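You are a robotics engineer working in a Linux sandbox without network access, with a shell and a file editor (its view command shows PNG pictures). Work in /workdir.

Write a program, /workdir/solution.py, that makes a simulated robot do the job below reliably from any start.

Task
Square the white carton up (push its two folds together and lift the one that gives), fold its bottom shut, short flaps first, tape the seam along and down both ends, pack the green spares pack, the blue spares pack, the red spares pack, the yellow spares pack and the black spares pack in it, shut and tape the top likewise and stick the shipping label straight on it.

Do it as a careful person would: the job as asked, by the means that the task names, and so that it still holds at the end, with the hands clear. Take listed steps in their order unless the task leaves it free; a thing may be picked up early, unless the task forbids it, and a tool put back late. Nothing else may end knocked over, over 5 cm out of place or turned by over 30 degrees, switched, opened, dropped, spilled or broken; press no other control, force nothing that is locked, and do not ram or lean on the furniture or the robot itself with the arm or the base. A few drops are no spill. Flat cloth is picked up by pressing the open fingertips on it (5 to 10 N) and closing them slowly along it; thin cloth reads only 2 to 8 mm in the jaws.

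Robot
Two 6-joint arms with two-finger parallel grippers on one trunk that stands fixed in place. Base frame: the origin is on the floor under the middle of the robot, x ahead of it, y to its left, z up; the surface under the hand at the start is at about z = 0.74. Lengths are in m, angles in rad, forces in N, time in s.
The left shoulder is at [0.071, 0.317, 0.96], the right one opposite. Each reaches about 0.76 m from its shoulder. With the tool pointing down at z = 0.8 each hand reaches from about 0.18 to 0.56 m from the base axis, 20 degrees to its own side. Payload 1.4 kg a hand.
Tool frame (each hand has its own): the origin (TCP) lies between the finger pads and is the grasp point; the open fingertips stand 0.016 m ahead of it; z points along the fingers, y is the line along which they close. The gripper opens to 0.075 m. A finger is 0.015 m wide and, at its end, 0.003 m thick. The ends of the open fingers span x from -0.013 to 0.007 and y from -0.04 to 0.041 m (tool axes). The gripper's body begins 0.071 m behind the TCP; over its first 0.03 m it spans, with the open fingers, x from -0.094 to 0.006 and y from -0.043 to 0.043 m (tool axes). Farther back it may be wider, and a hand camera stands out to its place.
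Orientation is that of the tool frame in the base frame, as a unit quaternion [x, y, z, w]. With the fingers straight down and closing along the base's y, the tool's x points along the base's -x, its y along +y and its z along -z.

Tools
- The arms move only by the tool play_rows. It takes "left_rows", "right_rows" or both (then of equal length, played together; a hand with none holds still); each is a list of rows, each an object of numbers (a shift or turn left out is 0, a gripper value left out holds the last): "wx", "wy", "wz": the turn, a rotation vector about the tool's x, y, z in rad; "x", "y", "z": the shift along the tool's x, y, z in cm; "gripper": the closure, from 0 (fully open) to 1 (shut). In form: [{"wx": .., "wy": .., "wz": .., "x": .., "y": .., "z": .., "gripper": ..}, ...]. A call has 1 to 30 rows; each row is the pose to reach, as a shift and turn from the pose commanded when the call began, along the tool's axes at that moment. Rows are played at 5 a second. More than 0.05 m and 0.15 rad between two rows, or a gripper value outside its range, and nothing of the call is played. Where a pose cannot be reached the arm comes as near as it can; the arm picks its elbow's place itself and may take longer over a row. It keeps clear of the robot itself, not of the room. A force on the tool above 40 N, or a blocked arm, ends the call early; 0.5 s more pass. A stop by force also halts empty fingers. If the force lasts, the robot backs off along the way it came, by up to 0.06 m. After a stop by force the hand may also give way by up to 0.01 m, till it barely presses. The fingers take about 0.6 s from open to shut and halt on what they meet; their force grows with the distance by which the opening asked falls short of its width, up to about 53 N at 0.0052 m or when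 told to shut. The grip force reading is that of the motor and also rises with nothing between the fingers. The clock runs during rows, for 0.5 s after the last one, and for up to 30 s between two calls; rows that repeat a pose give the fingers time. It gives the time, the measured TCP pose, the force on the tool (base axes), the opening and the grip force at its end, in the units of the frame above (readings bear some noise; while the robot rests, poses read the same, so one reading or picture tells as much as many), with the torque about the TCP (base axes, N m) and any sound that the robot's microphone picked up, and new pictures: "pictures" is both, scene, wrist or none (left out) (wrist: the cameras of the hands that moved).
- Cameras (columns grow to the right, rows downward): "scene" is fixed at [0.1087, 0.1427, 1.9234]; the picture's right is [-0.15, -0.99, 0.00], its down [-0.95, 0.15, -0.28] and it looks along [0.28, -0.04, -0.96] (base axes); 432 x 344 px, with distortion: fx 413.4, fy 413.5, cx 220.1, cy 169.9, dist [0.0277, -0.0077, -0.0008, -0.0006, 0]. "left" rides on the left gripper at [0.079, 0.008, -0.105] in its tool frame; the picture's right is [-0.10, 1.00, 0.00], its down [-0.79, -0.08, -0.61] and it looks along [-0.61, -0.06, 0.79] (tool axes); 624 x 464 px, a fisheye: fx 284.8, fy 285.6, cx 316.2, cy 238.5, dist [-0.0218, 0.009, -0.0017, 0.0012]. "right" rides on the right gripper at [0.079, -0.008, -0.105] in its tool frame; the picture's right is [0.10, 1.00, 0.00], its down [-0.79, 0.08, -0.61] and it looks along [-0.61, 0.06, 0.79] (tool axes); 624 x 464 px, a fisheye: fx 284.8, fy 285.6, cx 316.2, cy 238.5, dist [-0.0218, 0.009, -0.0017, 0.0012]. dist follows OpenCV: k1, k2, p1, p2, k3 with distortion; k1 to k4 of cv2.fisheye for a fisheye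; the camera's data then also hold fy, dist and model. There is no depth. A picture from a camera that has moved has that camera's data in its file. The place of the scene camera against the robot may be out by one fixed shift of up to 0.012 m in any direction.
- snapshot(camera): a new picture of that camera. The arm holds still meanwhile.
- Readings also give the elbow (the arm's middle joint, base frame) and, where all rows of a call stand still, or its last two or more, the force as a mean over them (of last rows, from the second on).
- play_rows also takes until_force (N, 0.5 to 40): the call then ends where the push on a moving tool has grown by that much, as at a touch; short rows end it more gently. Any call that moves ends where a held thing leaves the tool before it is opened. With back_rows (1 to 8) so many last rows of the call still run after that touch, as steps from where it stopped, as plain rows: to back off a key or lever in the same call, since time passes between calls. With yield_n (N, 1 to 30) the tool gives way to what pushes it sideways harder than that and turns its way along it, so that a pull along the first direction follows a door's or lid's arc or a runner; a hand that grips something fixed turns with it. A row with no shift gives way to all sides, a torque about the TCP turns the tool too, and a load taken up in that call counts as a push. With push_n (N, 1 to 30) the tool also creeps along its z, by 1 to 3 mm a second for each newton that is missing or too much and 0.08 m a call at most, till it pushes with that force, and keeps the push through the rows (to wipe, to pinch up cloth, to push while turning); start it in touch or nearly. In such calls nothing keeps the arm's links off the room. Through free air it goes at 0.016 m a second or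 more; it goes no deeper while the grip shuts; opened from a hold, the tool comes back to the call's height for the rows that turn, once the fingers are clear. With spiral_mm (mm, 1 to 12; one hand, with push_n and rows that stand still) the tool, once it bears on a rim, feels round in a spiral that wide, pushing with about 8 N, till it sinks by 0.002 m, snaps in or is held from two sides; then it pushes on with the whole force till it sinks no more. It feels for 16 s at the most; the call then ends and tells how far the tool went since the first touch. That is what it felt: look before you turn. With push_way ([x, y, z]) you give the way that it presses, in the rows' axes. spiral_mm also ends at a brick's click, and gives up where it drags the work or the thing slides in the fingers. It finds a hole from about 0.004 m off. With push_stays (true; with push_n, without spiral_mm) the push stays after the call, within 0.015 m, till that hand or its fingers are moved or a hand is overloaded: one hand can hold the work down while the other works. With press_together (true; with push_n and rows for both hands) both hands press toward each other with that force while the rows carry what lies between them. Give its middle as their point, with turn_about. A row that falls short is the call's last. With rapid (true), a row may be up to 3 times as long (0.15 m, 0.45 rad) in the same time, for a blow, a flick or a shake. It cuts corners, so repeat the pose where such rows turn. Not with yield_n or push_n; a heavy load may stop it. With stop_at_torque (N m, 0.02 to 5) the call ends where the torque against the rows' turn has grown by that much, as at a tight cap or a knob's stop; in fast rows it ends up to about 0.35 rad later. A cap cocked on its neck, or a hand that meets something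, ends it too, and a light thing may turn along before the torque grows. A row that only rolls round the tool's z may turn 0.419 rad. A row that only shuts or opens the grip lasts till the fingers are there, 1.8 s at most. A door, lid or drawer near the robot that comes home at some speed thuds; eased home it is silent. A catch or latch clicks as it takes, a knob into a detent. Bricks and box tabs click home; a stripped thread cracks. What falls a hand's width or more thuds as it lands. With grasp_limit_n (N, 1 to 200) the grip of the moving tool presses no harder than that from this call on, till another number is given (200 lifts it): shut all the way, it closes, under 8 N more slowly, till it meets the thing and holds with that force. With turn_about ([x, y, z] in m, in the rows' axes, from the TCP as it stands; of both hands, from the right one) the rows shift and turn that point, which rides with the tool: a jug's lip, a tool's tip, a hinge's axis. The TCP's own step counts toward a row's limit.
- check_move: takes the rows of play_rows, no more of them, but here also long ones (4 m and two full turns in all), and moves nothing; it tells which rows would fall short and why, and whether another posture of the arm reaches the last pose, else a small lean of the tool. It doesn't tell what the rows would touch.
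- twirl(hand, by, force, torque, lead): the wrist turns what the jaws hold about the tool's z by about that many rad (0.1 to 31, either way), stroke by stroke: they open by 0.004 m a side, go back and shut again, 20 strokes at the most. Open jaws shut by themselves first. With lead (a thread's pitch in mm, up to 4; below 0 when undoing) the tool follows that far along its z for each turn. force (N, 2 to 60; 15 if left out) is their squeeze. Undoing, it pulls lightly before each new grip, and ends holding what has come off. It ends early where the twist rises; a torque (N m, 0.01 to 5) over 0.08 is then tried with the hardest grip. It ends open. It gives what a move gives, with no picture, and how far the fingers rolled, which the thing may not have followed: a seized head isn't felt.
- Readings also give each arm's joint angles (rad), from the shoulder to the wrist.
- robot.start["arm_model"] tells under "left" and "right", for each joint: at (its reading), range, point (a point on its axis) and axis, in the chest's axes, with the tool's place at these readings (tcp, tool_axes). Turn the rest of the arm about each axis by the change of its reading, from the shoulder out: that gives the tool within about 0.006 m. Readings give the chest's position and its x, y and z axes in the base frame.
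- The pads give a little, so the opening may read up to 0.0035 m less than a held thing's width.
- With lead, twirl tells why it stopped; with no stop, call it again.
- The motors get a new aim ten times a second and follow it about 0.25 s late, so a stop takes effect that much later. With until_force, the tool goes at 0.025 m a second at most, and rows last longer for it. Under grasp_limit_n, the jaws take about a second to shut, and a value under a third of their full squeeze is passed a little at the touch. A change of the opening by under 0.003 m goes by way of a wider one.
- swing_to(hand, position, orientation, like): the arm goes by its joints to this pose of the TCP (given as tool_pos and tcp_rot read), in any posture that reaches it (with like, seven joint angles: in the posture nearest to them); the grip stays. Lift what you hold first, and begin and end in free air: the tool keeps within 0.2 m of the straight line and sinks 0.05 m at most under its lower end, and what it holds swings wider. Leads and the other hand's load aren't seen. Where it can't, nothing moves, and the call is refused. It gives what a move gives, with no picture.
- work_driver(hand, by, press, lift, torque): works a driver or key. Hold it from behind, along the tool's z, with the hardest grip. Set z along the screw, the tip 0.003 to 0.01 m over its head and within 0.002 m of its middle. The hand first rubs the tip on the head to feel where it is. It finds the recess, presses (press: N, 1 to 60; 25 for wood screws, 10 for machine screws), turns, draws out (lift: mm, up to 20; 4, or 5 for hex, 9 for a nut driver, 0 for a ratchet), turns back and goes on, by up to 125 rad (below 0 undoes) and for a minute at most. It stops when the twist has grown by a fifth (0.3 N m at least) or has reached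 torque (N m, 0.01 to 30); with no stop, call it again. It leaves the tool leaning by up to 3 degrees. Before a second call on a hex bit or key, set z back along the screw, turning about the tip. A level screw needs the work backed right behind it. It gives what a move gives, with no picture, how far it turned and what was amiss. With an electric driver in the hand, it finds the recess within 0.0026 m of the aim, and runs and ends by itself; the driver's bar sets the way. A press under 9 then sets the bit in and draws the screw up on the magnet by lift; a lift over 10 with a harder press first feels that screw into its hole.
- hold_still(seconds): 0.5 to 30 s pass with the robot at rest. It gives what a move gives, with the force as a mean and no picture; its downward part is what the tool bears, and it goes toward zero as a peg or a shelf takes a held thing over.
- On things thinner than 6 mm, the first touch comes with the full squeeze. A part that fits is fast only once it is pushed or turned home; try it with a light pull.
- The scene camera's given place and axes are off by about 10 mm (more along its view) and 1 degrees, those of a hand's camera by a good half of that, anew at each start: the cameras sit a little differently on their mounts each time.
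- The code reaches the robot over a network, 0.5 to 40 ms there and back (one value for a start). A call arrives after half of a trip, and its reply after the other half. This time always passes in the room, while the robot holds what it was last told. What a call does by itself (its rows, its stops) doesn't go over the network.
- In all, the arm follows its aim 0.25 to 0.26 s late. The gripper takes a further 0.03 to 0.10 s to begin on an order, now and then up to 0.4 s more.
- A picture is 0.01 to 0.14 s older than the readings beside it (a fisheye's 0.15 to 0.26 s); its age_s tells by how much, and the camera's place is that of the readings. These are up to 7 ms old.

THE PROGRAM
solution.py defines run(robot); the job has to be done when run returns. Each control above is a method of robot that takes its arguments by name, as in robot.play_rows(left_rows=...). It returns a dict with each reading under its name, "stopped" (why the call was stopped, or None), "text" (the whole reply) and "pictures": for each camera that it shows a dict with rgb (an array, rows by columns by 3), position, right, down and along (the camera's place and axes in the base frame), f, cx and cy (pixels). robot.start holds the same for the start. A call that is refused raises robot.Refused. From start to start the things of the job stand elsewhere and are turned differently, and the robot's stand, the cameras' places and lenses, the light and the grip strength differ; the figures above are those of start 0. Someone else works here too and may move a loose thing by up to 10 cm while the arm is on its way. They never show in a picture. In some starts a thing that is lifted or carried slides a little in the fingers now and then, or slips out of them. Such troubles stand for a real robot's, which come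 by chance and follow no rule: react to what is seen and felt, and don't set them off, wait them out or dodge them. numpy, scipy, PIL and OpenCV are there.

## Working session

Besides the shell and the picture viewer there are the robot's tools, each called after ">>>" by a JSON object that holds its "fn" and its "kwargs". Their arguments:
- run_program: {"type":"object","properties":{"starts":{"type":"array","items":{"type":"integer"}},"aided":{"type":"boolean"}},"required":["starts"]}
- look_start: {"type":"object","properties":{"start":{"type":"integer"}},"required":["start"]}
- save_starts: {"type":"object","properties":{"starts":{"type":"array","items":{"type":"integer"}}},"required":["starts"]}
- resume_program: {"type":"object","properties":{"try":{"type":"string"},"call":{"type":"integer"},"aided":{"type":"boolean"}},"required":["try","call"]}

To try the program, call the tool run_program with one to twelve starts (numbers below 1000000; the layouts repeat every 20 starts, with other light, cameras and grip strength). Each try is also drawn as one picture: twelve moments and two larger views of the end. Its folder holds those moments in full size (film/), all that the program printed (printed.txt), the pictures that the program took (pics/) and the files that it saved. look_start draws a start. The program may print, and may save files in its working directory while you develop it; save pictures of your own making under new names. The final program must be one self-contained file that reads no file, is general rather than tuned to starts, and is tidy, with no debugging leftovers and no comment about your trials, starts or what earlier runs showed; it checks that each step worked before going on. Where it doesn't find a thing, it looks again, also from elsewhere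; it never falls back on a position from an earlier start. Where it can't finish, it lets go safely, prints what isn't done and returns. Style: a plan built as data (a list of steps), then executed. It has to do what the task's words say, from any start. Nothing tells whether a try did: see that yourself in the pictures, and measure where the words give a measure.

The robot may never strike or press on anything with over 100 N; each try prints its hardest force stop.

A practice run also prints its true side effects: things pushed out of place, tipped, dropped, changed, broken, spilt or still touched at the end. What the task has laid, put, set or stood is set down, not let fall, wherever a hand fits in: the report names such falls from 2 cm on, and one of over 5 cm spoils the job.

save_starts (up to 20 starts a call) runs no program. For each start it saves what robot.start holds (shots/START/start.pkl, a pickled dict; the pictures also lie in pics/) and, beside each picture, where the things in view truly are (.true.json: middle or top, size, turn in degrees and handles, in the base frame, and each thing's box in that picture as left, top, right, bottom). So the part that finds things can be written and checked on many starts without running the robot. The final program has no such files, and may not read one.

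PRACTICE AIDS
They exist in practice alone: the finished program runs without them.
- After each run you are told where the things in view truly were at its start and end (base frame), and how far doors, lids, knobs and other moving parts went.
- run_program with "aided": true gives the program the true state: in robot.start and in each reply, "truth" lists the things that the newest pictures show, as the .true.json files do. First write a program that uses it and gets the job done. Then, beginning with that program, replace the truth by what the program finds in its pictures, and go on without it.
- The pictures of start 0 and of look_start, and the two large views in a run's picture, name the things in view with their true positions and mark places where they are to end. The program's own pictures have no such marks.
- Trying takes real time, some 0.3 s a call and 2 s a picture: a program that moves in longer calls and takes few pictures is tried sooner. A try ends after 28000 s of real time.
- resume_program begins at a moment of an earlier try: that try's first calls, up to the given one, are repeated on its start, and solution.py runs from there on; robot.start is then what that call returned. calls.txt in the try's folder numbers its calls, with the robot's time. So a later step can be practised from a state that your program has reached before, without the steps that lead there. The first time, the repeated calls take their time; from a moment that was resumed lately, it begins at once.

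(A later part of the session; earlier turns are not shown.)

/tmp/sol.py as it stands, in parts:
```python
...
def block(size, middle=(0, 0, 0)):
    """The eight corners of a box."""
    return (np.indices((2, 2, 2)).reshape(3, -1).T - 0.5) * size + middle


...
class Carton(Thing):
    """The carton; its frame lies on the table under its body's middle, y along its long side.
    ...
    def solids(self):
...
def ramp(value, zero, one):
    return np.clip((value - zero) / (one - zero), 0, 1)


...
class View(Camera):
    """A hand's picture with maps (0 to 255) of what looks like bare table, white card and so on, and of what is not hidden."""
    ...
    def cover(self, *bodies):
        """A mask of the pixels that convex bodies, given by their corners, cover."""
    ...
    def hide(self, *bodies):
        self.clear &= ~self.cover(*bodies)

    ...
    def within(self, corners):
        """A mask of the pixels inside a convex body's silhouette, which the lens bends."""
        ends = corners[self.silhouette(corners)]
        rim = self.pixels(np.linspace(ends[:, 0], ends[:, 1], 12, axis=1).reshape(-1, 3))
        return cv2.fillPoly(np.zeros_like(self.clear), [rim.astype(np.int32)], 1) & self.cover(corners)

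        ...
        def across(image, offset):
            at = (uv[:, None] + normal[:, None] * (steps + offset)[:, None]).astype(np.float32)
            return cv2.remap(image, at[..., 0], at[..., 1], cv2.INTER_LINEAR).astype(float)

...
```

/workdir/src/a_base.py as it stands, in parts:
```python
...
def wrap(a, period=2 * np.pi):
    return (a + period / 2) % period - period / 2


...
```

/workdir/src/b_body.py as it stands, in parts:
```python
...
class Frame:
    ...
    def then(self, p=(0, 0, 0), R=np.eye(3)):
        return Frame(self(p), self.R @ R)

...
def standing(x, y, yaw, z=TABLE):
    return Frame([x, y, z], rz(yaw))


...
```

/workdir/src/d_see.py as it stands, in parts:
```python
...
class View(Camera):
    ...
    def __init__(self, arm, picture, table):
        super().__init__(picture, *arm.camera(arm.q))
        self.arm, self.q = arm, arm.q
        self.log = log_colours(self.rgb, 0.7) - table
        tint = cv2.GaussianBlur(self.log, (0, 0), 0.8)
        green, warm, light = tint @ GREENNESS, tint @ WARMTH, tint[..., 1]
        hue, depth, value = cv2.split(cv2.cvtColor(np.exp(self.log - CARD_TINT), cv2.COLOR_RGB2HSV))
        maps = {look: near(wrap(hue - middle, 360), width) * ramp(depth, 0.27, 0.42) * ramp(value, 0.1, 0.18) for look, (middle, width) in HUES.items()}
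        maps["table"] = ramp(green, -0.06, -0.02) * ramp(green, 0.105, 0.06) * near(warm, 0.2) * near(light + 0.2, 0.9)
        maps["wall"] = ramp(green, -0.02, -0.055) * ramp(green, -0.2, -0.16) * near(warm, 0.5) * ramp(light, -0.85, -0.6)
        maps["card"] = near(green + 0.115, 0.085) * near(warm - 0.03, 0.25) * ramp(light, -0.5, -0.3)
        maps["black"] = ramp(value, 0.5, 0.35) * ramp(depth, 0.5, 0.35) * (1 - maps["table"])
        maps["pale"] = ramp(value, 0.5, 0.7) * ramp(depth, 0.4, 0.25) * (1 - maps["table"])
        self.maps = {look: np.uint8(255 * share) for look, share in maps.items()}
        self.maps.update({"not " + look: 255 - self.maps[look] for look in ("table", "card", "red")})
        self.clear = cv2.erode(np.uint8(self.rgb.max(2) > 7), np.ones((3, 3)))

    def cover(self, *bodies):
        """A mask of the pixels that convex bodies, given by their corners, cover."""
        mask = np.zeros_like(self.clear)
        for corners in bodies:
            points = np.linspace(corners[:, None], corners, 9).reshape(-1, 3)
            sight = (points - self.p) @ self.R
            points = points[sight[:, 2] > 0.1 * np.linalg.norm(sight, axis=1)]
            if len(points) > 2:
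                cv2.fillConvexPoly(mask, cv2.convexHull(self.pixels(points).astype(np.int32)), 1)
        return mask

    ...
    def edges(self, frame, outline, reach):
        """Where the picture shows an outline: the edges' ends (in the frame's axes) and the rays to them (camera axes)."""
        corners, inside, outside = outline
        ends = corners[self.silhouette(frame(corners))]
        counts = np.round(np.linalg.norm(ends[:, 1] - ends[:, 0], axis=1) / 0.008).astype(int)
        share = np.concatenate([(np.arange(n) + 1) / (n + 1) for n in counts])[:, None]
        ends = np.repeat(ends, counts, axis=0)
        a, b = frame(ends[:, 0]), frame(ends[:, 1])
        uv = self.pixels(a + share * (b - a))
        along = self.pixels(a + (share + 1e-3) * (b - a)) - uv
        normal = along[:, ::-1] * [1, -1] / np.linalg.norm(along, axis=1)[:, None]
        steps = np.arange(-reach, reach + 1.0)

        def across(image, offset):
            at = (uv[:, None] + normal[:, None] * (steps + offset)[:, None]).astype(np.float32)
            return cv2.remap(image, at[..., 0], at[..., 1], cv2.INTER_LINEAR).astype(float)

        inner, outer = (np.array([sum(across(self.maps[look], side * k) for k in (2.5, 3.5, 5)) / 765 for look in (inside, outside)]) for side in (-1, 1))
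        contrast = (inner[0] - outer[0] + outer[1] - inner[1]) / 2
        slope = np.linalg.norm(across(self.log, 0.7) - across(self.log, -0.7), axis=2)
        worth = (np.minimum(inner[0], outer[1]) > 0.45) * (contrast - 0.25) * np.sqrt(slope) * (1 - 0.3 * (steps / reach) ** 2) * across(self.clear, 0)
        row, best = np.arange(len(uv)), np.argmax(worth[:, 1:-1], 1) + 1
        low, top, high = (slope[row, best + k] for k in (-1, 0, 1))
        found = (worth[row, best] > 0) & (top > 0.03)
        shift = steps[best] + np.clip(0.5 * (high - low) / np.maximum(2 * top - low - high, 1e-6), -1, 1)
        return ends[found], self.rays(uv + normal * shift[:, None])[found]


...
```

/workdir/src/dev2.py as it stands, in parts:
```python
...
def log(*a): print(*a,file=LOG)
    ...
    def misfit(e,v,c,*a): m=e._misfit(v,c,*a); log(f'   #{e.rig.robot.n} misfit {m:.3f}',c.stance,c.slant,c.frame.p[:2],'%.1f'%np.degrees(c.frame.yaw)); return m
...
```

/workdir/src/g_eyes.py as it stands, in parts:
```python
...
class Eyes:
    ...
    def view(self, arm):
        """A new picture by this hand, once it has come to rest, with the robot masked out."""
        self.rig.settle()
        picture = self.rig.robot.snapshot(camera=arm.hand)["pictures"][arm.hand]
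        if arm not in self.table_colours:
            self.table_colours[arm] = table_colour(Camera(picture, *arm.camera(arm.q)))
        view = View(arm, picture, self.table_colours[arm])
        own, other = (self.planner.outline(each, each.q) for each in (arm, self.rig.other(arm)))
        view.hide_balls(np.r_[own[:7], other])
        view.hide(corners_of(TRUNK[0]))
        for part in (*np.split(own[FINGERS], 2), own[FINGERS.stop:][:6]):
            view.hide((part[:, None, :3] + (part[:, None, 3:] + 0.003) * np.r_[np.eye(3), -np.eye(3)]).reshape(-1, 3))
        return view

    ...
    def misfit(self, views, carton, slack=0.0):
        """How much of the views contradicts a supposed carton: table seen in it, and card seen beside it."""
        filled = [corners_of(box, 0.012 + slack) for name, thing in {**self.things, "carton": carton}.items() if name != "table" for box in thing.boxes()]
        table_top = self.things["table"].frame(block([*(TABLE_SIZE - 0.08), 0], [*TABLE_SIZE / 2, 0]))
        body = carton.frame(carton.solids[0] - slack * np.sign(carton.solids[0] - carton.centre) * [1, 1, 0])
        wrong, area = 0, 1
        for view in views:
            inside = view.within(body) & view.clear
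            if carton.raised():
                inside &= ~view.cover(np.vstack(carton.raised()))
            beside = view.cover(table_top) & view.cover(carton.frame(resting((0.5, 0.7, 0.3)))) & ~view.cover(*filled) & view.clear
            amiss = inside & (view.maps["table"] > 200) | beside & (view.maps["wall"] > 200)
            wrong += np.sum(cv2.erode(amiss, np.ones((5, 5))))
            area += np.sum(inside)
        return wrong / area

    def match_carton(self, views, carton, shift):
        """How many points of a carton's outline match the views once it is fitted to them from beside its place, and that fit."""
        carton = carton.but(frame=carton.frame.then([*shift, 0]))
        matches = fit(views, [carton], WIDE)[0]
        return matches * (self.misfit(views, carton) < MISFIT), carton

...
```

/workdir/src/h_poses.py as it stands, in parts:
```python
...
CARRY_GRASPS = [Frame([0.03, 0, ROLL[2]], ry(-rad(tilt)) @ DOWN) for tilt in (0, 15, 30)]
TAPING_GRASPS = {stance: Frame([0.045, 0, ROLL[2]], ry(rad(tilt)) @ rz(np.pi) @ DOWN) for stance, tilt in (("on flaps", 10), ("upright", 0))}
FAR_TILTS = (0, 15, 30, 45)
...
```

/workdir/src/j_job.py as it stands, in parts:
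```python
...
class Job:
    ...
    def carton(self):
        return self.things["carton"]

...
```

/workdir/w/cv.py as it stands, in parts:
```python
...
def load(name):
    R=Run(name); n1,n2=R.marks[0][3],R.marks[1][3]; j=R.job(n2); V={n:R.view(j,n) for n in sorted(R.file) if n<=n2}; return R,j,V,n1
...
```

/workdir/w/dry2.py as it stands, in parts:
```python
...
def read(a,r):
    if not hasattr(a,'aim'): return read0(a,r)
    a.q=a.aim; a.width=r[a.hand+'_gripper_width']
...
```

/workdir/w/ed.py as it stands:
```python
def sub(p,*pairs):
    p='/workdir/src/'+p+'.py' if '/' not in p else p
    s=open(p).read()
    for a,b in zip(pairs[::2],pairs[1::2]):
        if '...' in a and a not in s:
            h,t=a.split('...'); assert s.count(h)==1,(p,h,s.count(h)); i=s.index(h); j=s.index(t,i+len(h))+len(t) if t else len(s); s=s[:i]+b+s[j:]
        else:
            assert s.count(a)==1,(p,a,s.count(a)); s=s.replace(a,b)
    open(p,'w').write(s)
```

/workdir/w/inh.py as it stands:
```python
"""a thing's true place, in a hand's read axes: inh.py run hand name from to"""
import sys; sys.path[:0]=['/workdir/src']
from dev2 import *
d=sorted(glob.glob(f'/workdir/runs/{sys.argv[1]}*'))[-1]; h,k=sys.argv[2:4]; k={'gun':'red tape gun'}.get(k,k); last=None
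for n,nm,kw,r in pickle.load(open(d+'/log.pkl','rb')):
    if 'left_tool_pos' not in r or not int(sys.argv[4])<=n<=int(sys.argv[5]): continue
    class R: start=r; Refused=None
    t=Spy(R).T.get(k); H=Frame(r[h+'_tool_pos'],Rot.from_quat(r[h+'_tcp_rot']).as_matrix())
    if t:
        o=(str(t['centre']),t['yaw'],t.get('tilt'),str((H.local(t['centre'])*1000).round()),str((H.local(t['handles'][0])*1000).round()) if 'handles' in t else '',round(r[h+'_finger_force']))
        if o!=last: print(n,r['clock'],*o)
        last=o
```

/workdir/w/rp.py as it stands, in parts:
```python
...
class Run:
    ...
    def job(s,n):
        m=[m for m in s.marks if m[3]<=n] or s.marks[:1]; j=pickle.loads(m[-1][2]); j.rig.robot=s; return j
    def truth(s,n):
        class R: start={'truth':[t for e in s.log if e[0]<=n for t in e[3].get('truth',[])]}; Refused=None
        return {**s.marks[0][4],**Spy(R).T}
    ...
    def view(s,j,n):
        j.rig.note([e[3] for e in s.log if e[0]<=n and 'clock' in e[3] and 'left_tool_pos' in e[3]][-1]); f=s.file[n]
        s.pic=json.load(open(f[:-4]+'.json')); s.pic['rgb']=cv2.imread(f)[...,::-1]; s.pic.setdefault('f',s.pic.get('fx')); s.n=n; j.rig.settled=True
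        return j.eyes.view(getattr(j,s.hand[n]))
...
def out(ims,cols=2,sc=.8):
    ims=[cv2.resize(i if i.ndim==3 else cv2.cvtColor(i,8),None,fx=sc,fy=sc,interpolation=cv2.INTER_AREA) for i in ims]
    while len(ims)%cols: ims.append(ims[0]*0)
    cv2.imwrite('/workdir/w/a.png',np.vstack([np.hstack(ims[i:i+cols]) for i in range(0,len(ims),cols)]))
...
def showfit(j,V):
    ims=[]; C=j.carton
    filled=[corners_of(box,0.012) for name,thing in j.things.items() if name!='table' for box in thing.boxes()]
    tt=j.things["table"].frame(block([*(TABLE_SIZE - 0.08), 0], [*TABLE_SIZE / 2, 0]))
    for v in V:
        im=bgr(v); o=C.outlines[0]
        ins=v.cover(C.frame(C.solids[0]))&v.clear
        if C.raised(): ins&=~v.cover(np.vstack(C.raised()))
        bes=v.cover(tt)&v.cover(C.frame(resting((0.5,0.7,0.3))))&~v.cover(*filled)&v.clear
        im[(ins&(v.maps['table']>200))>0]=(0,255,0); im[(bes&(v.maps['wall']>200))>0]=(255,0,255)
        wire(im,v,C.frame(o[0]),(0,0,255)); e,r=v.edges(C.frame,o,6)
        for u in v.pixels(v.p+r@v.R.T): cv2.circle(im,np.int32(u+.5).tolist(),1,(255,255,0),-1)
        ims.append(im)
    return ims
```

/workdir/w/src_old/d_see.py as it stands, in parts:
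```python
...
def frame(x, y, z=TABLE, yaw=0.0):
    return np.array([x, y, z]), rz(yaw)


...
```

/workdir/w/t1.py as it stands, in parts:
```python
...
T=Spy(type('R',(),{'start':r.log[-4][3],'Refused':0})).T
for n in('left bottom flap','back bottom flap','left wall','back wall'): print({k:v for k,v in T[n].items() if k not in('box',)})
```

View /workdir/w/a.png

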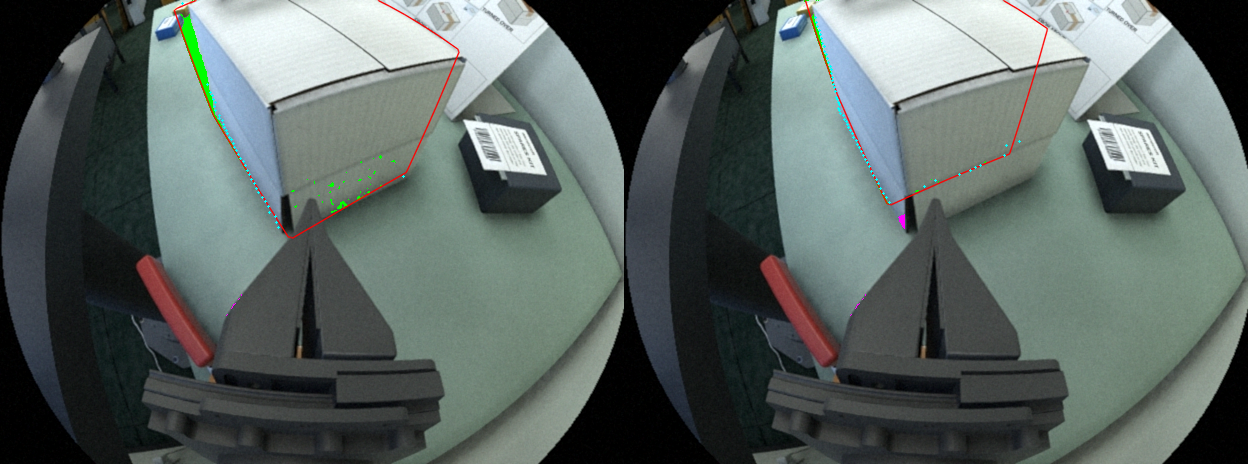

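```bash
cd /workdir; cat > w/mkfit.py <<'E'
"""collect find_carton cases (views, job, true frame) from runs"""
from rp import *
cases=[]
for d in sorted(glob.glob('/workdir/runs/*/trace.txt')):
    name=d.split('/')[-2]
    try:
        R=Run(name); lines=open(d).read(); seen=set()
        for m in re.finditer(r'fit \[(\d+)\.\] (\d)\s+#(\d+) misfit \S+ (on flaps|upright) 90 \[ *(\S+) +(\S+) *\] (\S+)',lines):
            k,n=int(m[2]),int(m[3])
            if n in seen: continue
            seen.add(n); j=R.job(n); T=R.truth(n); ns=sorted(x for x in R.file if x<=n)[-k:]
            if T['inside']['n']!=0: continue
            V=[R.view(j,x) for x in ns]; end='bottom' if m[4]=='on flaps' else 'top'
            ang=lambda w:abs(T.get(f'{w} {end} flap',T[f'left {end} flap'])['now']); q=lambda a:0 if a<8 else 90 if a>86 else a
            c=Carton(standing(*T['inside']['top'][:2],rad(wrap(T['inside']['yaw']+90,180))),m[4]); c.flaps=dict(far=q(ang('back')),near=q(ang('front')),left=q(ang('left')),right=q(ang('left')))
            j.rig.robot=j.rig.last=None; j.things['carton']=c
            pics=[(v.arm,v.q,dict(rgb=v.rgb,f=v.f[0],fy=v.f[1],cx=v.c[0],cy=v.c[1],dist=v.k[::-1][1:]),v.clear) for v in V]
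            cases.append((name,n,j,pics,T['left wall']['now']))
    except Exception as e: print(name,repr(e)[:80])
pickle.dump(cases,open('/tmp/cases.pkl','wb')); print(len(cases))
import collections; print(collections.Counter(c[0] for c in cases))
E
python w/mkfit.py; cat > w/t.py <<'E'
from rp import *
R=Run('087'); j=R.job(206); v=R.view(j,206)
t=cv2.GaussianBlur(v.log,(0,0),.8); g=t@GREENNESS
out([np.uint8(np.clip(128+g*1000,0,255)),v.maps['wall'],v.maps['table'],v.maps['card']],sc=.7)
E
python w/t.py
```

```text
085_start36 IndexError('list index out of range')
47
Counter({'078_start33': 15, '076_start33': 4, '077_start33': 4, '084_start35': 4, '084_start36': 4, '084_start38': 4, '069_start33': 3, '072_start33': 3, '075_start33': 2, '082_start35': 2, '074_start33': 1, '087_start35': 1})
```

View /workdir/w/a.png

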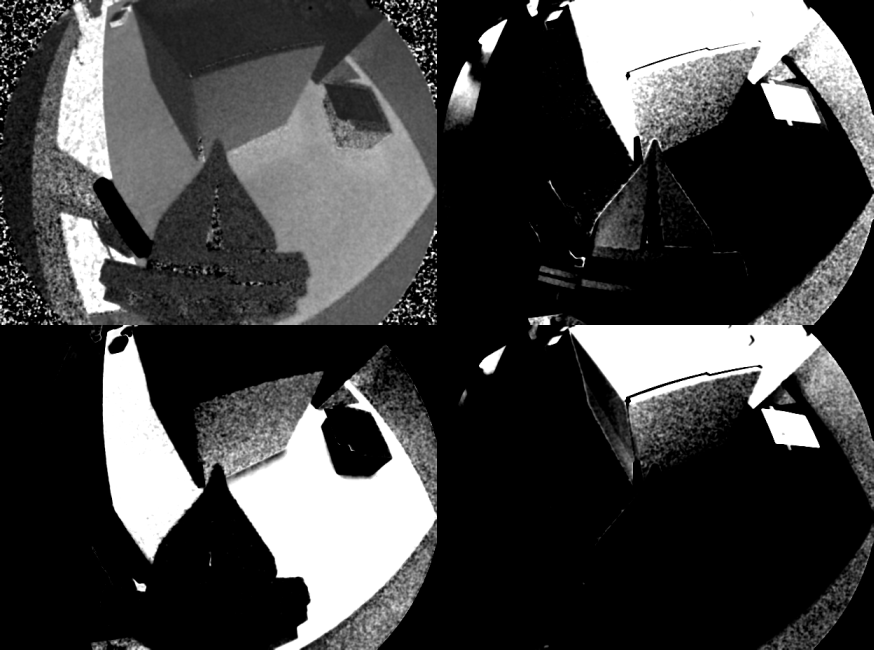

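```bash
cd /workdir; cat > w/fitcases.py <<'E'
import os; os.environ['OMP_NUM_THREADS']=os.environ['OPENBLAS_NUM_THREADS']='1'
from rp import *
from multiprocessing import Pool
cases=pickle.load(open('/tmp/cases.pkl','rb'))
def views(i):
    name,n,j,pics,w=cases[i]; V=[]
    for a,q,p,cl in pics: a.q=q; v=View(a,p,j.eyes.table_colours[a]); v.clear=cl; V.append(v)
    return V
def one(i):
    name,n,j,pics,w=cases[i]; V=views(i); c=j.carton; rng=np.random.default_rng(i); o=[]
    for k,s in enumerate((.005,.012,.012,.02,.02,.035)):
        a=rng.uniform(0,7); p=c.but(frame=c.frame.then([s*np.cos(a),s*np.sin(a),0],rz(rng.normal(0,s*3))))
        m,f=j.eyes.match_carton(V,p,(0,0)); o.append((m,*(1000*(f.frame.p-c.frame.p)[:2]),np.degrees(f.frame.yaw-c.frame.yaw)))
    return np.array(o)
if __name__=='__main__':
    Rr=Pool(2).map(one,range(len(cases))); bad=rej=0
    for i,o in enumerate(Rr):
        k=len(cases[i][3]); ok=o[:,0]>=20*k; e=np.hypot(o[:,1],o[:,2]); b=ok&((e>9)|(abs(o[:,3])>3.5)); bad+=b.sum(); rej+=(~ok).sum()
        if b.any() or not ok.all() or '-v' in sys.argv and k==1: print(i,cases[i][:2],k,cases[i][2].carton.stance,list(cases[i][2].carton.flaps.values())[:3],'w%.0f'%cases[i][4],' '.join('%d(%d %d %.0f)'%tuple(r) for r in o))
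    print('bad',bad,'rej',rej,'median',np.median([np.hypot(o[0,1],o[0,2]) for o in Rr]),'matches',np.mean([o[0,0] for o in Rr]))
E
python w/fitcases.py
cat > w/e.py <<'E'
from ed import *
sub('d_see','''ramp(green, -0.02, -0.055) * ramp(green, -0.2''','''ramp(green, 0.005, -0.025) * ramp(green, -0.2''',
'''        self.clear = cv2.erode(''','''        self.green, self.clear = green, cv2.erode(''',
'''        row, best = np.arange''','''        if outside == "table":
            worth *= ramp(np.abs(sum(across(self.green, k) - across(self.green, -k) for k in (2.5, 4, 5.5))) / 3, 0.025, 0.06)
        row, best = np.arange''')
sub('g_eyes','''amiss = inside & (view.maps["table"] > 200) | beside & (view.maps["wall"] > 200)''','''tableness = view.maps["table"].astype(int) - view.maps["wall"]
            amiss = inside & (tableness > 100) | beside & (tableness < -150)''')
E
python w/e.py; python w/fitcases.py -v
```

```text
0 ('069_start33', 161) 2 on flaps [0, 0, 0] w100 62(2 14 -2) 60(3 13 -3) 62(2 14 -2) 0(-11 20 9) 66(1 14 -2) 59(3 13 -3)
1 ('069_start33', 165) 2 on flaps [0, 0, 0] w100 0(3 2 -1) 0(3 2 -1) 0(3 2 -1) 0(3 2 -1) 0(3 2 -1) 0(3 3 -1)
2 ('069_start33', 170) 2 on flaps [0, 0, 0] w100 0(7 -2 -2) 0(7 -2 -2) 0(7 -2 -2) 0(5 -1 -0) 0(7 -2 -2) 0(5 -2 -0)
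4 ('072_start33', 172) 2 on flaps [0, 0, 0] w101 59(2 7 -5) 42(9 18 -4) 58(2 5 -5) 53(2 5 -5) 39(7 14 -4) 82(13 27 -3)
11 ('076_start33', 257) 2 on flaps [90, 90, 90] w88 0(-28 -6 -4) 0(-36 -6 -3) 0(-9 -9 -8) 0(31 -25 -17) 0(31 -25 -17) 121(-83 -2 -2)
19 ('078_start33', 256) 2 on flaps [90, 90, 90] w88 0(-22 -6 -3) 0(-46 -6 -2) 0(-46 -6 -2) 0(-10 -7 -5) 119(-83 -4 -2) 0(30 -20 -17)
20 ('078_start33', 267) 2 upright [0, 0, 0] w88 119(-41 -2 -1) 118(-41 -2 -1) 118(-41 -2 -1) 118(-41 -2 -1) 116(-41 -2 -1) 117(-41 -2 -1)
21 ('078_start33', 279) 1 upright [0, 0, 0] w88 61(-38 -2 -3) 61(-38 -2 -4) 61(-38 -2 -4) 61(-38 -2 -4) 62(-38 -2 -3) 61(-38 -2 -4)
24 ('078_start33', 333) 1 upright [0, 0, 0] w88 0(6 -3 -2) 0(6 -3 -2) 0(6 -3 -2) 0(6 -3 -2) 0(6 -3 -2) 0(6 -3 -2)
25 ('078_start33', 336) 1 upright [0, 0, 0] w88 0(3 -1 -1) 0(3 -1 -1) 0(3 -1 -1) 0(3 -1 -1) 0(3 -1 -1) 0(3 -1 -1)
30 ('078_start33', 427) 1 upright [90, 90, 90] w88 55(10 8 -3) 55(10 8 -3) 55(10 8 -3) 55(10 8 -3) 55(10 8 -3) 55(10 8 -3)
31 ('078_start33', 459) 2 upright [90, 90, 90] w88 129(9 7 -2) 129(9 7 -2) 129(9 7 -2) 131(9 7 -2) 131(9 7 -2) 130(9 7 -2)
38 ('084_start36', 206) 2 on flaps [0, 0, 0] w91 110(28 -40 1) 110(28 -40 1) 110(28 -40 1) 109(28 -40 1) 110(28 -40 1) 110(28 -40 1)
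42 ('084_start38', 171) 2 on flaps [0, 0, 0] w89 84(30 3 1) 83(30 3 1) 84(30 3 1) 83(30 3 1) 83(30 3 1) 83(30 3 1)
46 ('087_start35', 206) 1 on flaps [90, 90, 90] w89 33(-7 43 -3) 34(-7 43 -3) 32(-7 43 -3) 0(0 -42 -0) 34(-8 43 -3) 0(1 -58 0)
bad 52 rej 38 median 5.868816058501146 matches 82.27659574468085
0 ('069_start33', 161) 2 on flaps [0, 0, 0] w100 65(2 14 -2) 64(2 14 -2) 63(2 14 -2) 64(2 14 -2) 65(2 14 -2) 59(2 14 -2)
2 ('069_start33', 170) 2 on flaps [0, 0, 0] w100 0(6 -2 -1) 0(6 -2 -1) 0(5 -1 -0) 0(5 -1 -1) 0(5 -1 -1) 0(5 -1 -0)
4 ('072_start33', 172) 2 on flaps [0, 0, 0] w101 52(2 6 -5) 54(2 7 -5) 54(1 6 -4) 54(2 6 -5) 53(3 9 -4) 87(14 27 -3)
9 ('076_start33', 214) 1 on flaps [90, 90, 90] w88 68(3 -5 -2) 68(3 -5 -2) 68(3 -5 -2) 68(3 -5 -2) 68(3 -5 -2) 68(3 -5 -2)
11 ('076_start33', 257) 2 on flaps [90, 90, 90] w88 0(9 -15 -10) 0(-35 -6 -4) 0(13 -16 -12) 0(23 -18 -12) 0(31 -25 -17) 122(-83 -2 -2)
16 ('077_start33', 213) 1 on flaps [90, 90, 90] w88 74(0 -4 -2) 73(0 -4 -2) 73(0 -4 -2) 73(0 -4 -2) 72(0 -4 -2) 73(0 -4 -2)
17 ('078_start33', 213) 1 on flaps [90, 90, 90] w88 70(0 -4 -2) 71(0 -4 -2) 70(0 -4 -2) 71(0 -4 -2) 73(0 -4 -2) 73(0 -4 -2)
19 ('078_start33', 256) 2 on flaps [90, 90, 90] w88 0(-53 -6 -2) 0(-53 -6 -3) 119(-83 -4 -2) 0(-3 -11 -9) 121(-83 -4 -2) 0(18 -15 -14)
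20 ('078_start33', 267) 2 upright [0, 0, 0] w88 116(-41 -2 -2) 116(-41 -2 -2) 116(-41 -2 -2) 116(-41 -2 -2) 115(-41 -2 -2) 117(-41 -2 -2)
21 ('078_start33', 279) 1 upright [0, 0, 0] w88 0(-38 -2 -4) 0(-38 -2 -4) 0(-38 -2 -4) 0(-38 -2 -4) 0(-38 -2 -4) 0(-38 -2 -4)
22 ('078_start33', 297) 1 upright [0, 0, 0] w88 0(6 -2 -2) 0(6 -2 -2) 0(6 -2 -2) 0(6 -2 -2) 0(6 -2 -2) 0(6 -2 -2)
23 ('078_start33', 315) 1 upright [0, 0, 0] w88 73(6 -2 -2) 72(6 -2 -2) 72(6 -2 -2) 72(6 -2 -2) 72(6 -2 -2) 72(6 -2 -2)
24 ('078_start33', 333) 1 upright [0, 0, 0] w88 0(6 -3 -2) 0(6 -3 -2) 0(6 -3 -2) 0(6 -3 -2) 0(6 -3 -2) 0(5 -3 -2)
25 ('078_start33', 336) 1 upright [0, 0, 0] w88 0(3 -2 -1) 0(3 -1 -1) 0(3 -1 -1) 0(3 -1 -1) 0(3 -1 -1) 0(3 -1 -1)
26 ('078_start33', 340) 1 upright [0, 0, 0] w88 99(5 -2 -1) 99(5 -3 -1) 103(5 -2 -1) 99(5 -3 -1) 99(5 -3 -1) 99(5 -3 -1)
27 ('078_start33', 367) 1 upright [0, 0, 0] w88 0(5 -2 -2) 0(5 -2 -2) 0(5 -2 -2) 0(5 -2 -2) 0(5 -2 -2) 0(5 -2 -2)
30 ('078_start33', 427) 1 upright [90, 90, 90] w88 56(10 8 -3) 55(10 8 -3) 56(10 8 -3) 55(10 8 -3) 56(10 8 -3) 55(10 8 -3)
31 ('078_start33', 459) 2 upright [90, 90, 90] w88 125(9 7 -2) 128(9 7 -2) 120(9 7 -2) 119(9 7 -2) 126(9 7 -2) 128(9 7 -2)
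37 ('084_start35', 204) 1 on flaps [90, 90, 90] w88 50(-5 -6 -1) 54(-5 -5 -1) 59(-5 -5 -1) 62(-5 -5 -1) 60(-5 -5 -1) 50(-5 -6 -1)
38 ('084_start36', 206) 2 on flaps [0, 0, 0] w91 110(28 -40 1) 110(28 -40 1) 110(28 -40 1) 110(28 -40 1) 111(28 -40 1) 109(28 -40 1)
41 ('084_start36', 266) 1 on flaps [90, 90, 90] w90 71(-4 -4 -2) 72(-4 -4 -2) 69(-4 -3 -2) 70(-4 -4 -2) 68(-4 -3 -2) 71(-4 -4 -2)
42 ('084_start38', 171) 2 on flaps [0, 0, 0] w89 86(29 3 1) 86(29 3 1) 85(29 3 1) 86(29 3 1) 85(29 3 1) 86(29 3 1)
45 ('084_start38', 229) 1 on flaps [90, 90, 90] w88 60(-5 -4 -1) 59(-5 -4 -1) 62(-4 -4 -1) 58(-4 -4 -1) 61(-5 -4 -1) 59(-3 -2 -2)
46 ('087_start35', 206) 1 on flaps [90, 90, 90] w89 48(-4 -5 -1) 48(-4 -5 -1) 48(-4 -5 -1) 48(-4 -5 -1) 48(-4 -5 -1) 48(-4 -5 -1)
bad 45 rej 45 median 5.7473877870353896 matches 82.08510638297872
```

```bash
cd /workdir; python - <<'E'
s=open('w/rp.py').read()
s=s.replace("ins=v.cover(C.frame(C.solids[0]))&v.clear","ins=v.within(C.frame(C.solids[0]))&v.clear; tn=v.maps['table'].astype(int)-v.maps['wall']").replace("(v.maps['table']>200)","(tn>100)").replace("(v.maps['wall']>200)","(tn<-150)")
open('w/rp.py','w').write(s)
E
cat > w/t.py <<'E'
from fitcases import *
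ims=[]
for i in range(len(cases)):
    j=cases[i][2]; V=views(i); m,f=j.eyes.match_carton(V,j.carton,(0,0)); j.things['carton']=f; print(i,'%.3f'%j.eyes.misfit(V,f),end='; ')
    if i in(22,24): ims+=showfit(j,V)
out(ims,sc=.8)
E
python w/t.py
```

```text
0 0.009; 1 0.023; 2 0.048; 3 0.007; 4 0.014; 5 0.020; 6 0.008; 7 0.007; 8 0.000; 9 0.010; 10 0.002; 11 0.198; 12 0.022; 13 0.008; 14 0.002; 15 0.000; 16 0.000; 17 0.000; 18 0.001; 19 0.191; 20 0.019; 21 0.035; 22 0.037; 23 0.030; 24 0.046; 25 0.047; 26 0.000; 27 0.037; 28 0.014; 29 0.000; 30 0.000; 31 0.007; 32 0.007; 33 0.000; 34 0.000; 35 0.000; 36 0.002; 37 0.000; 38 0.003; 39 0.004; 40 0.000; 41 0.000; 42 0.005; 43 0.008; 44 0.000; 45 0.000; 46 0.000; 
```

View /workdir/w/a.png

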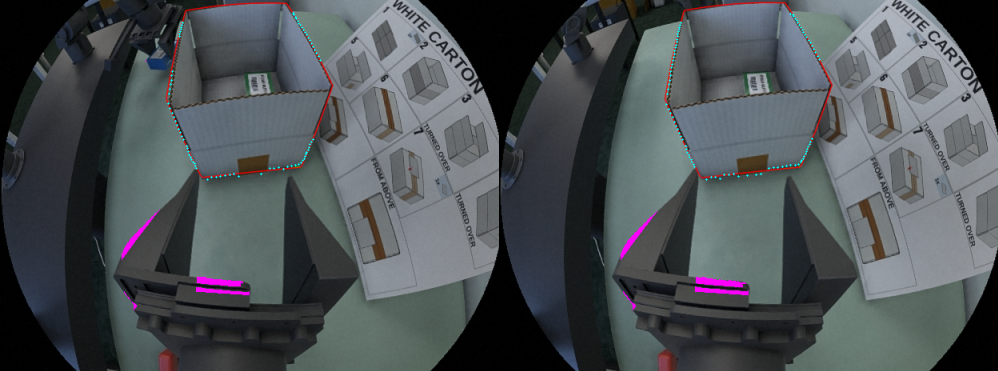

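```bash
cd /workdir; cat > w/e.py <<'E'
from ed import *
sub('g_eyes','''        for part in (*np.split(own[FINGERS], 2), own[FINGERS.stop:][:6]):
            view.hide((part[:, None, :3] + (part[:, None, 3:] + 0.003) * np.r_[np.eye(3), -np.eye(3)]).reshape(-1, 3))''',
'''        fingers = np.split(own[FINGERS], 2)
        for part in (*fingers, np.r_[fingers[0][-3:], fingers[1][-3:], own[FINGERS.stop:][:6]]):
            view.hide((part[:, None, :3] + (part[:, None, 3:] + 0.002) * block(2)).reshape(-1, 3))''')
sub('d_see','np.linspace(corners[:, None], corners, 9)','np.linspace(corners[:, None], corners, 9 if len(corners) < 50 else 4)')
E
python w/e.py; python w/mkfit.py >/dev/null;  python w/t.py
```

```text
0 0.003; 1 0.014; 2 0.034; 3 0.000; 4 0.009; 5 0.010; 6 0.000; 7 0.000; 8 0.000; 9 0.000; 10 0.000; 11 0.125; 12 0.000; 13 0.000; 14 0.000; 15 0.000; 16 0.000; 17 0.000; 18 0.000; 19 0.187; 20 0.000; 21 0.000; 22 0.000; 23 0.000; 24 0.000; 25 0.000; 26 0.000; 27 0.000; 28 0.000; 29 0.000; 30 0.000; 31 0.000; 32 0.000; 33 0.000; 34 0.000; 35 0.000; 36 0.000; 37 0.000; 38 0.000; 39 0.000; 40 0.000; 41 0.000; 42 0.000; 43 0.000; 44 0.000; 45 0.000; 46 0.000; 
```

>>> {"fn": "resume_program", "kwargs": {"try": "084_start35", "call": 172, "aided": true}}

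```text
start 35: the program ran to its end; ended at 471 s after 69 calls; force stops 0; side effects: none; picture: runs/088_start35/film.png
truly, at the start (base frame, m): spares pack middle [0.693, 0.422, 0.76], turned 67.0 degrees; white carton inside top [0.367, 0.297, 0.828], turned -91.0 degrees; spares pack middle [0.31, 0.481, 0.756], turned -108.0 degrees; spares pack middle [0.536, 0.522, 0.753], turned 97.0 degrees; spares pack middle [0.351, 0.591, 0.755], turned -114.0 degrees; spares pack middle [0.44, 0.543, 0.752], turned 7.0 degrees; shipping label middle [0.694, -0.191, 0.815], turned -110.0 degrees; white carton left bottom flap middle [0.322, 0.333, 0.749], turned to 0.0 degrees (shut 90.0, open 0.0); white carton back bottom flap middle [0.315, 0.128, 0.752], turned to 0.0 degrees (shut 90.0, open 0.0); white carton front bottom flap middle [0.318, 0.298, 0.742], turned to 0.0 degrees (shut 90.0, open 0.0); white carton left wall middle [0.412, 0.331, 0.749], turned to 2.0 degrees (shut 90.0, open 0.0); white carton back wall middle [0.408, 0.126, 0.752], turned to 178.0 degrees (shut 90.0, open 0.0); white carton left top flap middle [0.502, 0.33, 0.749], turned to 0.0 degrees (shut 90.0, open 0.0); white carton front top flap middle [0.505, 0.294, 0.742], turned to 0.0 degrees (shut 90.0, open 0.0); white carton back top flap middle [0.502, 0.125, 0.752], turned to 0.0 degrees (shut 90.0, open 0.0); red tape gun middle [0.463, -0.156, 0.769], turned 2.0 degrees
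truly, at the end (base frame, m): white carton middle [0.389, -0.058, 0.876], turned -83.0 degrees; spares pack middle [0.693, 0.422, 0.76], turned 67.0 degrees; white carton inside top [0.475, -0.047, 0.921], turned -83.0 degrees; spares pack middle [0.31, 0.481, 0.756], turned -108.0 degrees; spares pack middle [0.536, 0.522, 0.753], turned 97.0 degrees; spares pack middle [0.351, 0.591, 0.755], turned -114.0 degrees; spares pack middle [0.44, 0.543, 0.752], turned 7.0 degrees; shipping label middle [0.694, -0.191, 0.815], turned -110.0 degrees; white carton right wall middle [0.491, -0.17, 0.876], turned to 88.6 degrees (shut 90.0, open 0.0); white carton right bottom flap middle [0.486, -0.127, 0.923], turned to 90.0 degrees (shut 90.0, open 0.0); white carton left wall middle [0.461, 0.072, 0.876], turned to 88.6 degrees (shut 90.0, open 0.0); white carton left bottom flap middle [0.465, 0.029, 0.923], turned to 90.0 degrees (shut 90.0, open 0.0); white carton right top flap middle [0.491, -0.17, 0.787], turned to -0.0 degrees (shut 90.0, open 0.0); red tape gun middle [0.306, -0.29, 0.769], turned -72.0 degrees; white carton front bottom flap middle [0.432, -0.052, 0.927], turned to 90.3 degrees (shut 90.0, open 0.0); white carton left top flap middle [0.461, 0.072, 0.787], turned to 0.0 degrees (shut 90.0, open 0.0)
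truly, parts that move: white carton left bottom flap turns from 90 (shut) to 0 (open) degrees: 0 at the start, 0 to 90.2 on the way, 90 at the end; white carton back bottom flap turns from 90 (shut) to 0 (open) degrees: 0 at the start, -1.5 to 90.3 on the way, 90 at the end; white carton front bottom flap turns from 90 (shut) to 0 (open) degrees: 0 at the start, -1.5 to 90.3 on the way, 90.3 at the end; white carton left wall turns from 90 (shut) to 0 (open) degrees: 2 at the start, 2 to 90.2 on the way, 88.6 at the end; white carton back wall turns from 90 (shut) to 0 (open) degrees: 178 at the start, 89.8 to 178 on the way, 91.4 at the end; white carton left top flap turns from 90 (shut) to 0 (open) degrees: 0 at the start, 0 to 0 on the way, 0 at the end; white carton front top flap turns from 90 (shut) to 0 (open) degrees: 0 at the start, -3.5 to 1.3 on the way, -1 at the end; white carton back top flap turns from 90 (shut) to 0 (open) degrees: 0 at the start, 0 to 1.5 on the way, 1.5 at the end
202 
 ['tape_seam:281'] Trouble('the tape does not cover the seam and both ends')
t 470.5 real 165
```

```bash
cd /workdir; sed -n '/^== 8/,$p' runs/088_start35/trace.txt | cut -c1-150 | tail -n +2; cat > w/pics.py <<'E'
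"""pics.py run n1 n2 ... (snapshot call numbers; negative = from the end)"""
from rp import *
d=sorted(glob.glob(f'/workdir/runs/{sys.argv[1]}*'))[-1]; R=Run(sys.argv[1]); K=sorted(R.file)
a=[x for x in sys.argv[2:] if x[0]!='s']; sc=[float(x[1:]) for x in sys.argv[2:] if x[0]=='s']
out([cv2.imread(R.file[K[int(n)] if int(n)<0 else int(n)]) for n in a],cols=min(len(a),3 if len(a)>4 else 2),sc=(sc or [.7])[0])
E
python w/pics.py 088 -2 -1
```

```text
#204 t=380 tape_seam:261 R e[-2  0 -1] F[0 0 1] w0.0 m0.24  
   fit [55.] 1   #206 misfit 0.000 on flaps 90 [ 0.474 -0.044] 6.4
#208 t=388 take:57 R e[-1 -1  0] F[3 0 1] w46.9 m0.41  
   search 0.81 red
   fit [53.] 1
#211 t=391 take:59 R e[-4 -2  1] F[1 0 1] w46.9 m0.45  
#212 t=392 take:60 R e[-1 -2  0] F[3 2 1] w21.8 m0.45  
#213 t=393 take:64 R e[2 0 2] F[ 0  0 -7] w21.8 m0.45  
#215 t=403 tape_seam:267 R e[-1  2  0] F[-1  1 -1] w21.8 m0.34  
#216 t=405 tape_seam:268 R e[-4  4 -1] F[ 1 -5 -1] w21.8 m0.31  
#218 t=413 tape_seam:269 R e[ 2 -2  0] F[ 1 -2  5] w21.8 m0.52 rip 
#219 t=416 tape_seam:270 L e[0 1 1] F[4 0 1] w74.6 m0.31  
#221 t=422 stand_by:247 L e[-1 -2 -2] F[4 0 1] w0.0 m0.47  
#223 t=430 tape_seam:272 R e[ 6 12  2] F[-2 -4  3] w21.8 m0.64  
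#224 t=435 tape_seam:273 L e[-4  2 -3] F[-1  0  2] w0.0 m0.50  
#225 t=437 tape_seam:274 L e[-2  6 -8] F[-3  5 23] w0.0 m0.50  
  #226 right hand out of reach, approached as far as the arm can row 3 (row 3: the arm would meet the other arm; short by 0.003 m and 0.0 rad)
#228 t=442 tape_seam:275 R e[  3 -39  60] F[-1 -6  8] w22.7 m0.46 rip 
#229 t=443 tape_seam:276 L e[ 1  2 -1] F[ 0  0 -1] w0.0 m0.50  
#230 t=448 stand_by:247 L e[ 2 -2 -3] F[2 1 1] w0.0 m0.47  
#231 t=451 tape_seam:278 R e[2 3 7] F[-3 -7 -4] w21.8 m0.54 rip, snap 
#233 t=458 put:76 R e[-6 -1  0] F[-1  0 -3] w21.8 m0.45  
#234 t=460 put:77 R e[-4 -1  0] F[-1  0  0] w21.8 m0.45  
#235 t=461 put:79 R e[-1  1 -1] F[-1 -1  1] w46.9 m0.45  
#236 t=462 put:80 R e[1 0 0] F[ 0  0 -2] w46.9 m0.45  
#238 t=470 locate:100 L e[ 0  1 -4] F[-1  1  1] w0.0 m0.22 R e[-2  0 -1] F[-2  2  1] w46.9 m0.24  
   fit [114.] 2   #241 misfit 0.000 on flaps 90 [ 0.473 -0.053] 6.3
   taped 0.00
```

View /workdir/w/a.png

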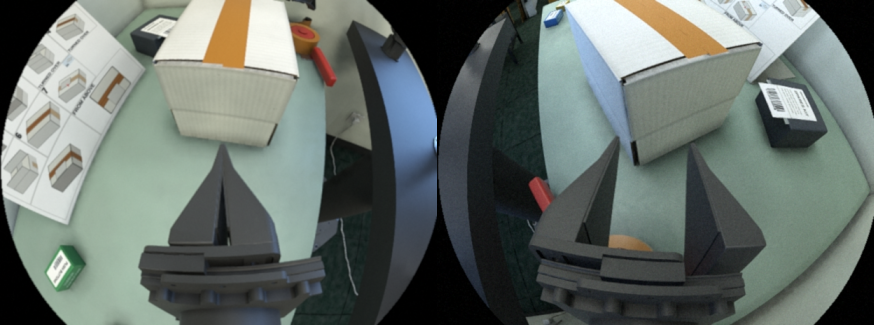

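```bash
cd /workdir; cat > w/t.py <<'E'
from rp import *
R=Run('088')
for n,nm,kw,r in R.log:
    if n in(226,227,228): print(n,nm,len(kw.get('right_rows',[])),r['clock'],[l for l in r['text'].split('\n') if 'row' in l or 'reach' in l][:3])
for d in sorted(glob.glob('/workdir/runs/*/log.pkl'))[-45:]:
    L=pickle.load(open(d,'rb'))
    for (n,nm,kw,r),p in zip(L[1:],L):
        for k in r:
            if 'out of reach' in k and 'clock' in p[3]: print(d.split('/')[-2],n,max(len(kw.get(h+'_rows',[])) for h in SIDE),round(r['clock']-p[3]['clock'],1),r[k][:150])
E
python w/t.py | tail -22; python w/inh.py 088 right gun 212 236; grep -h "tape_seam:26[6-9]\|tape_seam:2[3-5][0-9]" runs/078*/trace.txt runs/084_start35/trace.txt | cut -c1-110 | grep "w21\|w22"
```

```text
226 play_rows 30 438.1 ['right hand out of reach, approached as far as the arm can: row 3 (row 3: the arm would meet the other arm; short by 0.003 m and 0.0 rad)']
227 swing_to 0 438.9 []
228 play_rows 11 441.6 []
076_start33 232 6 1.5 row 5 (row 5: the arm would meet the other arm; short by 0.02 m and 0.07 rad)
076_start33 254 8 2.2 row 8 (row 8: joint 6 at its end (1 is at the shoulder); short by 0.008 m and 0.035 rad)
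084_start35 224 20 4.8 row 20 (row 20: the arm would meet the other arm; short by 0.027 m and 0.07 rad)
084_start36 284 6 1.7 row 6 (row 6: the arm would meet the other arm; short by 0.006 m and 0.017 rad)
084_start36 286 30 0.9 row 2 (row 2: the arm would meet the other arm; short by 0.003 m and 0.0 rad)
084_start38 92 10 2.4 row 9 (row 9: the arm would meet the robot's body; short by 0.001 m and 0.052 rad)
084_start38 94 5 0.7 row 1 (row 1: the arm would meet the robot's body; short by 0.005 m and 0.087 rad)
084_start38 96 2 1.2 row 1 (row 1: the arm would meet the robot's body; short by 0.018 m and 0.087 rad)
084_start38 245 26 4.5 row 18 (row 18: the arm would meet the other arm; short by 0.024 m and 0.035 rad)
084_start38 250 26 5.8 row 26 (row 26: the arm would meet the other arm; short by 0.028 m and 0.07 rad)
088_start35 226 30 1.2 row 3 (row 3: the arm would meet the other arm; short by 0.003 m and 0.0 rad)
212 392.3 [0.309, -0.291, 0.769] -71.0 0 [ 48. -17. -13.] [-43.   1.   2.] 60
213 393.4 [0.31, -0.29, 0.805] -71.0 1 [ 48. -16. -12.] [-44.   1.   3.] 60
214 400.2 [0.506, -0.275, 1.129] -170.0 84 [ 45. -15. -17.] [-47.   3.  -5.] 60
215 402.9 [0.492, -0.281, 0.995] 88.0 92 [ 43. -15. -17.] [-49.   3.  -5.] 60
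216 404.7 [0.489, -0.26, 0.987] 92.0 91 [ 42. -19. -17.] [-50.  -1.  -4.] 60
217 411.2 [0.478, -0.168, 1.056] 87.0 93 [ 41. -15. -16.] [-52.   2.  -5.] 60
218 413.2 [0.475, -0.129, 1.033] 92.0 92 [ 42. -14. -16.] [-52.   3.  -4.] 60
219 415.9 [0.475, -0.128, 1.033] 92.0 92 [ 42. -13. -16.] [-50.   3.  -3.] 60
220 420.3 [0.474, -0.128, 1.032] 92.0 92 [ 42. -14. -17.] [-51.   3.  -3.] 60
222 428.8 [0.448, 0.105, 1.079] -78.0 93 [ 45. -16. -18.] [-48.   2.  -5.] 60
223 430.5 [0.446, 0.146, 1.053] -80.0 92 [ 47. -16. -18.] [-46.   3.  -3.] 60
224 435.2 [0.446, 0.146, 1.052] -80.0 92 [ 47. -16. -18.] [-45.   2.  -3.] 60
225 436.9 [0.446, 0.146, 1.052] -80.0 92 [ 47. -16. -17.] [-45.   3.  -3.] 60
226 438.1 [0.446, 0.151, 1.051] -81.0 92 [ 49. -17. -16.] [-43.   3.  -2.] 60
227 438.9 [0.448, 0.161, 1.042] -84.0 92 [ 48. -17. -16.] [-44.   2.  -3.] 60
228 441.6 [0.442, 0.171, 1.024] -84.0 92 [ 49. -20. -16.] [-43.   5.  -1.] 60
229 443.0 [0.442, 0.173, 1.025] -84.0 91 [ 48. -21. -16.] [-42.   5.  -1.] 61
230 447.8 [0.442, 0.173, 1.025] -84.0 91 [ 48. -21. -16.] [-42.   5.  -1.] 60
231 450.7 [0.44, 0.185, 1.037] -80.0 91 [ 51. -16. -18.] [-40.   2.  -3.] 60
232 457.4 [0.317, -0.285, 0.828] -71.0 1 [ 49. -16. -14.] [-43.   1.   4.] 61
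233 458.2 [0.302, -0.29, 0.804] -71.0 1 [ 47. -16. -13.] [-45.   2.   4.] 60
234 459.5 [0.305, -0.29, 0.77] -71.0 1 [ 47. -16. -15.] [-44.   1.   4.] 60
235 460.8 [0.305, -0.29, 0.769] -71.0 0 [ 48. -12. -14.] [-44.   5.   2.] 0
236 462.3 [0.306, -0.29, 0.769] -72.0 0 [ 60. -15.  62.] [-33.   2.  78.] 0
#219 t=423 tape_seam:268 R e[ 4 12  1] F[-2 -7  4] w21.8 m0.38  
```

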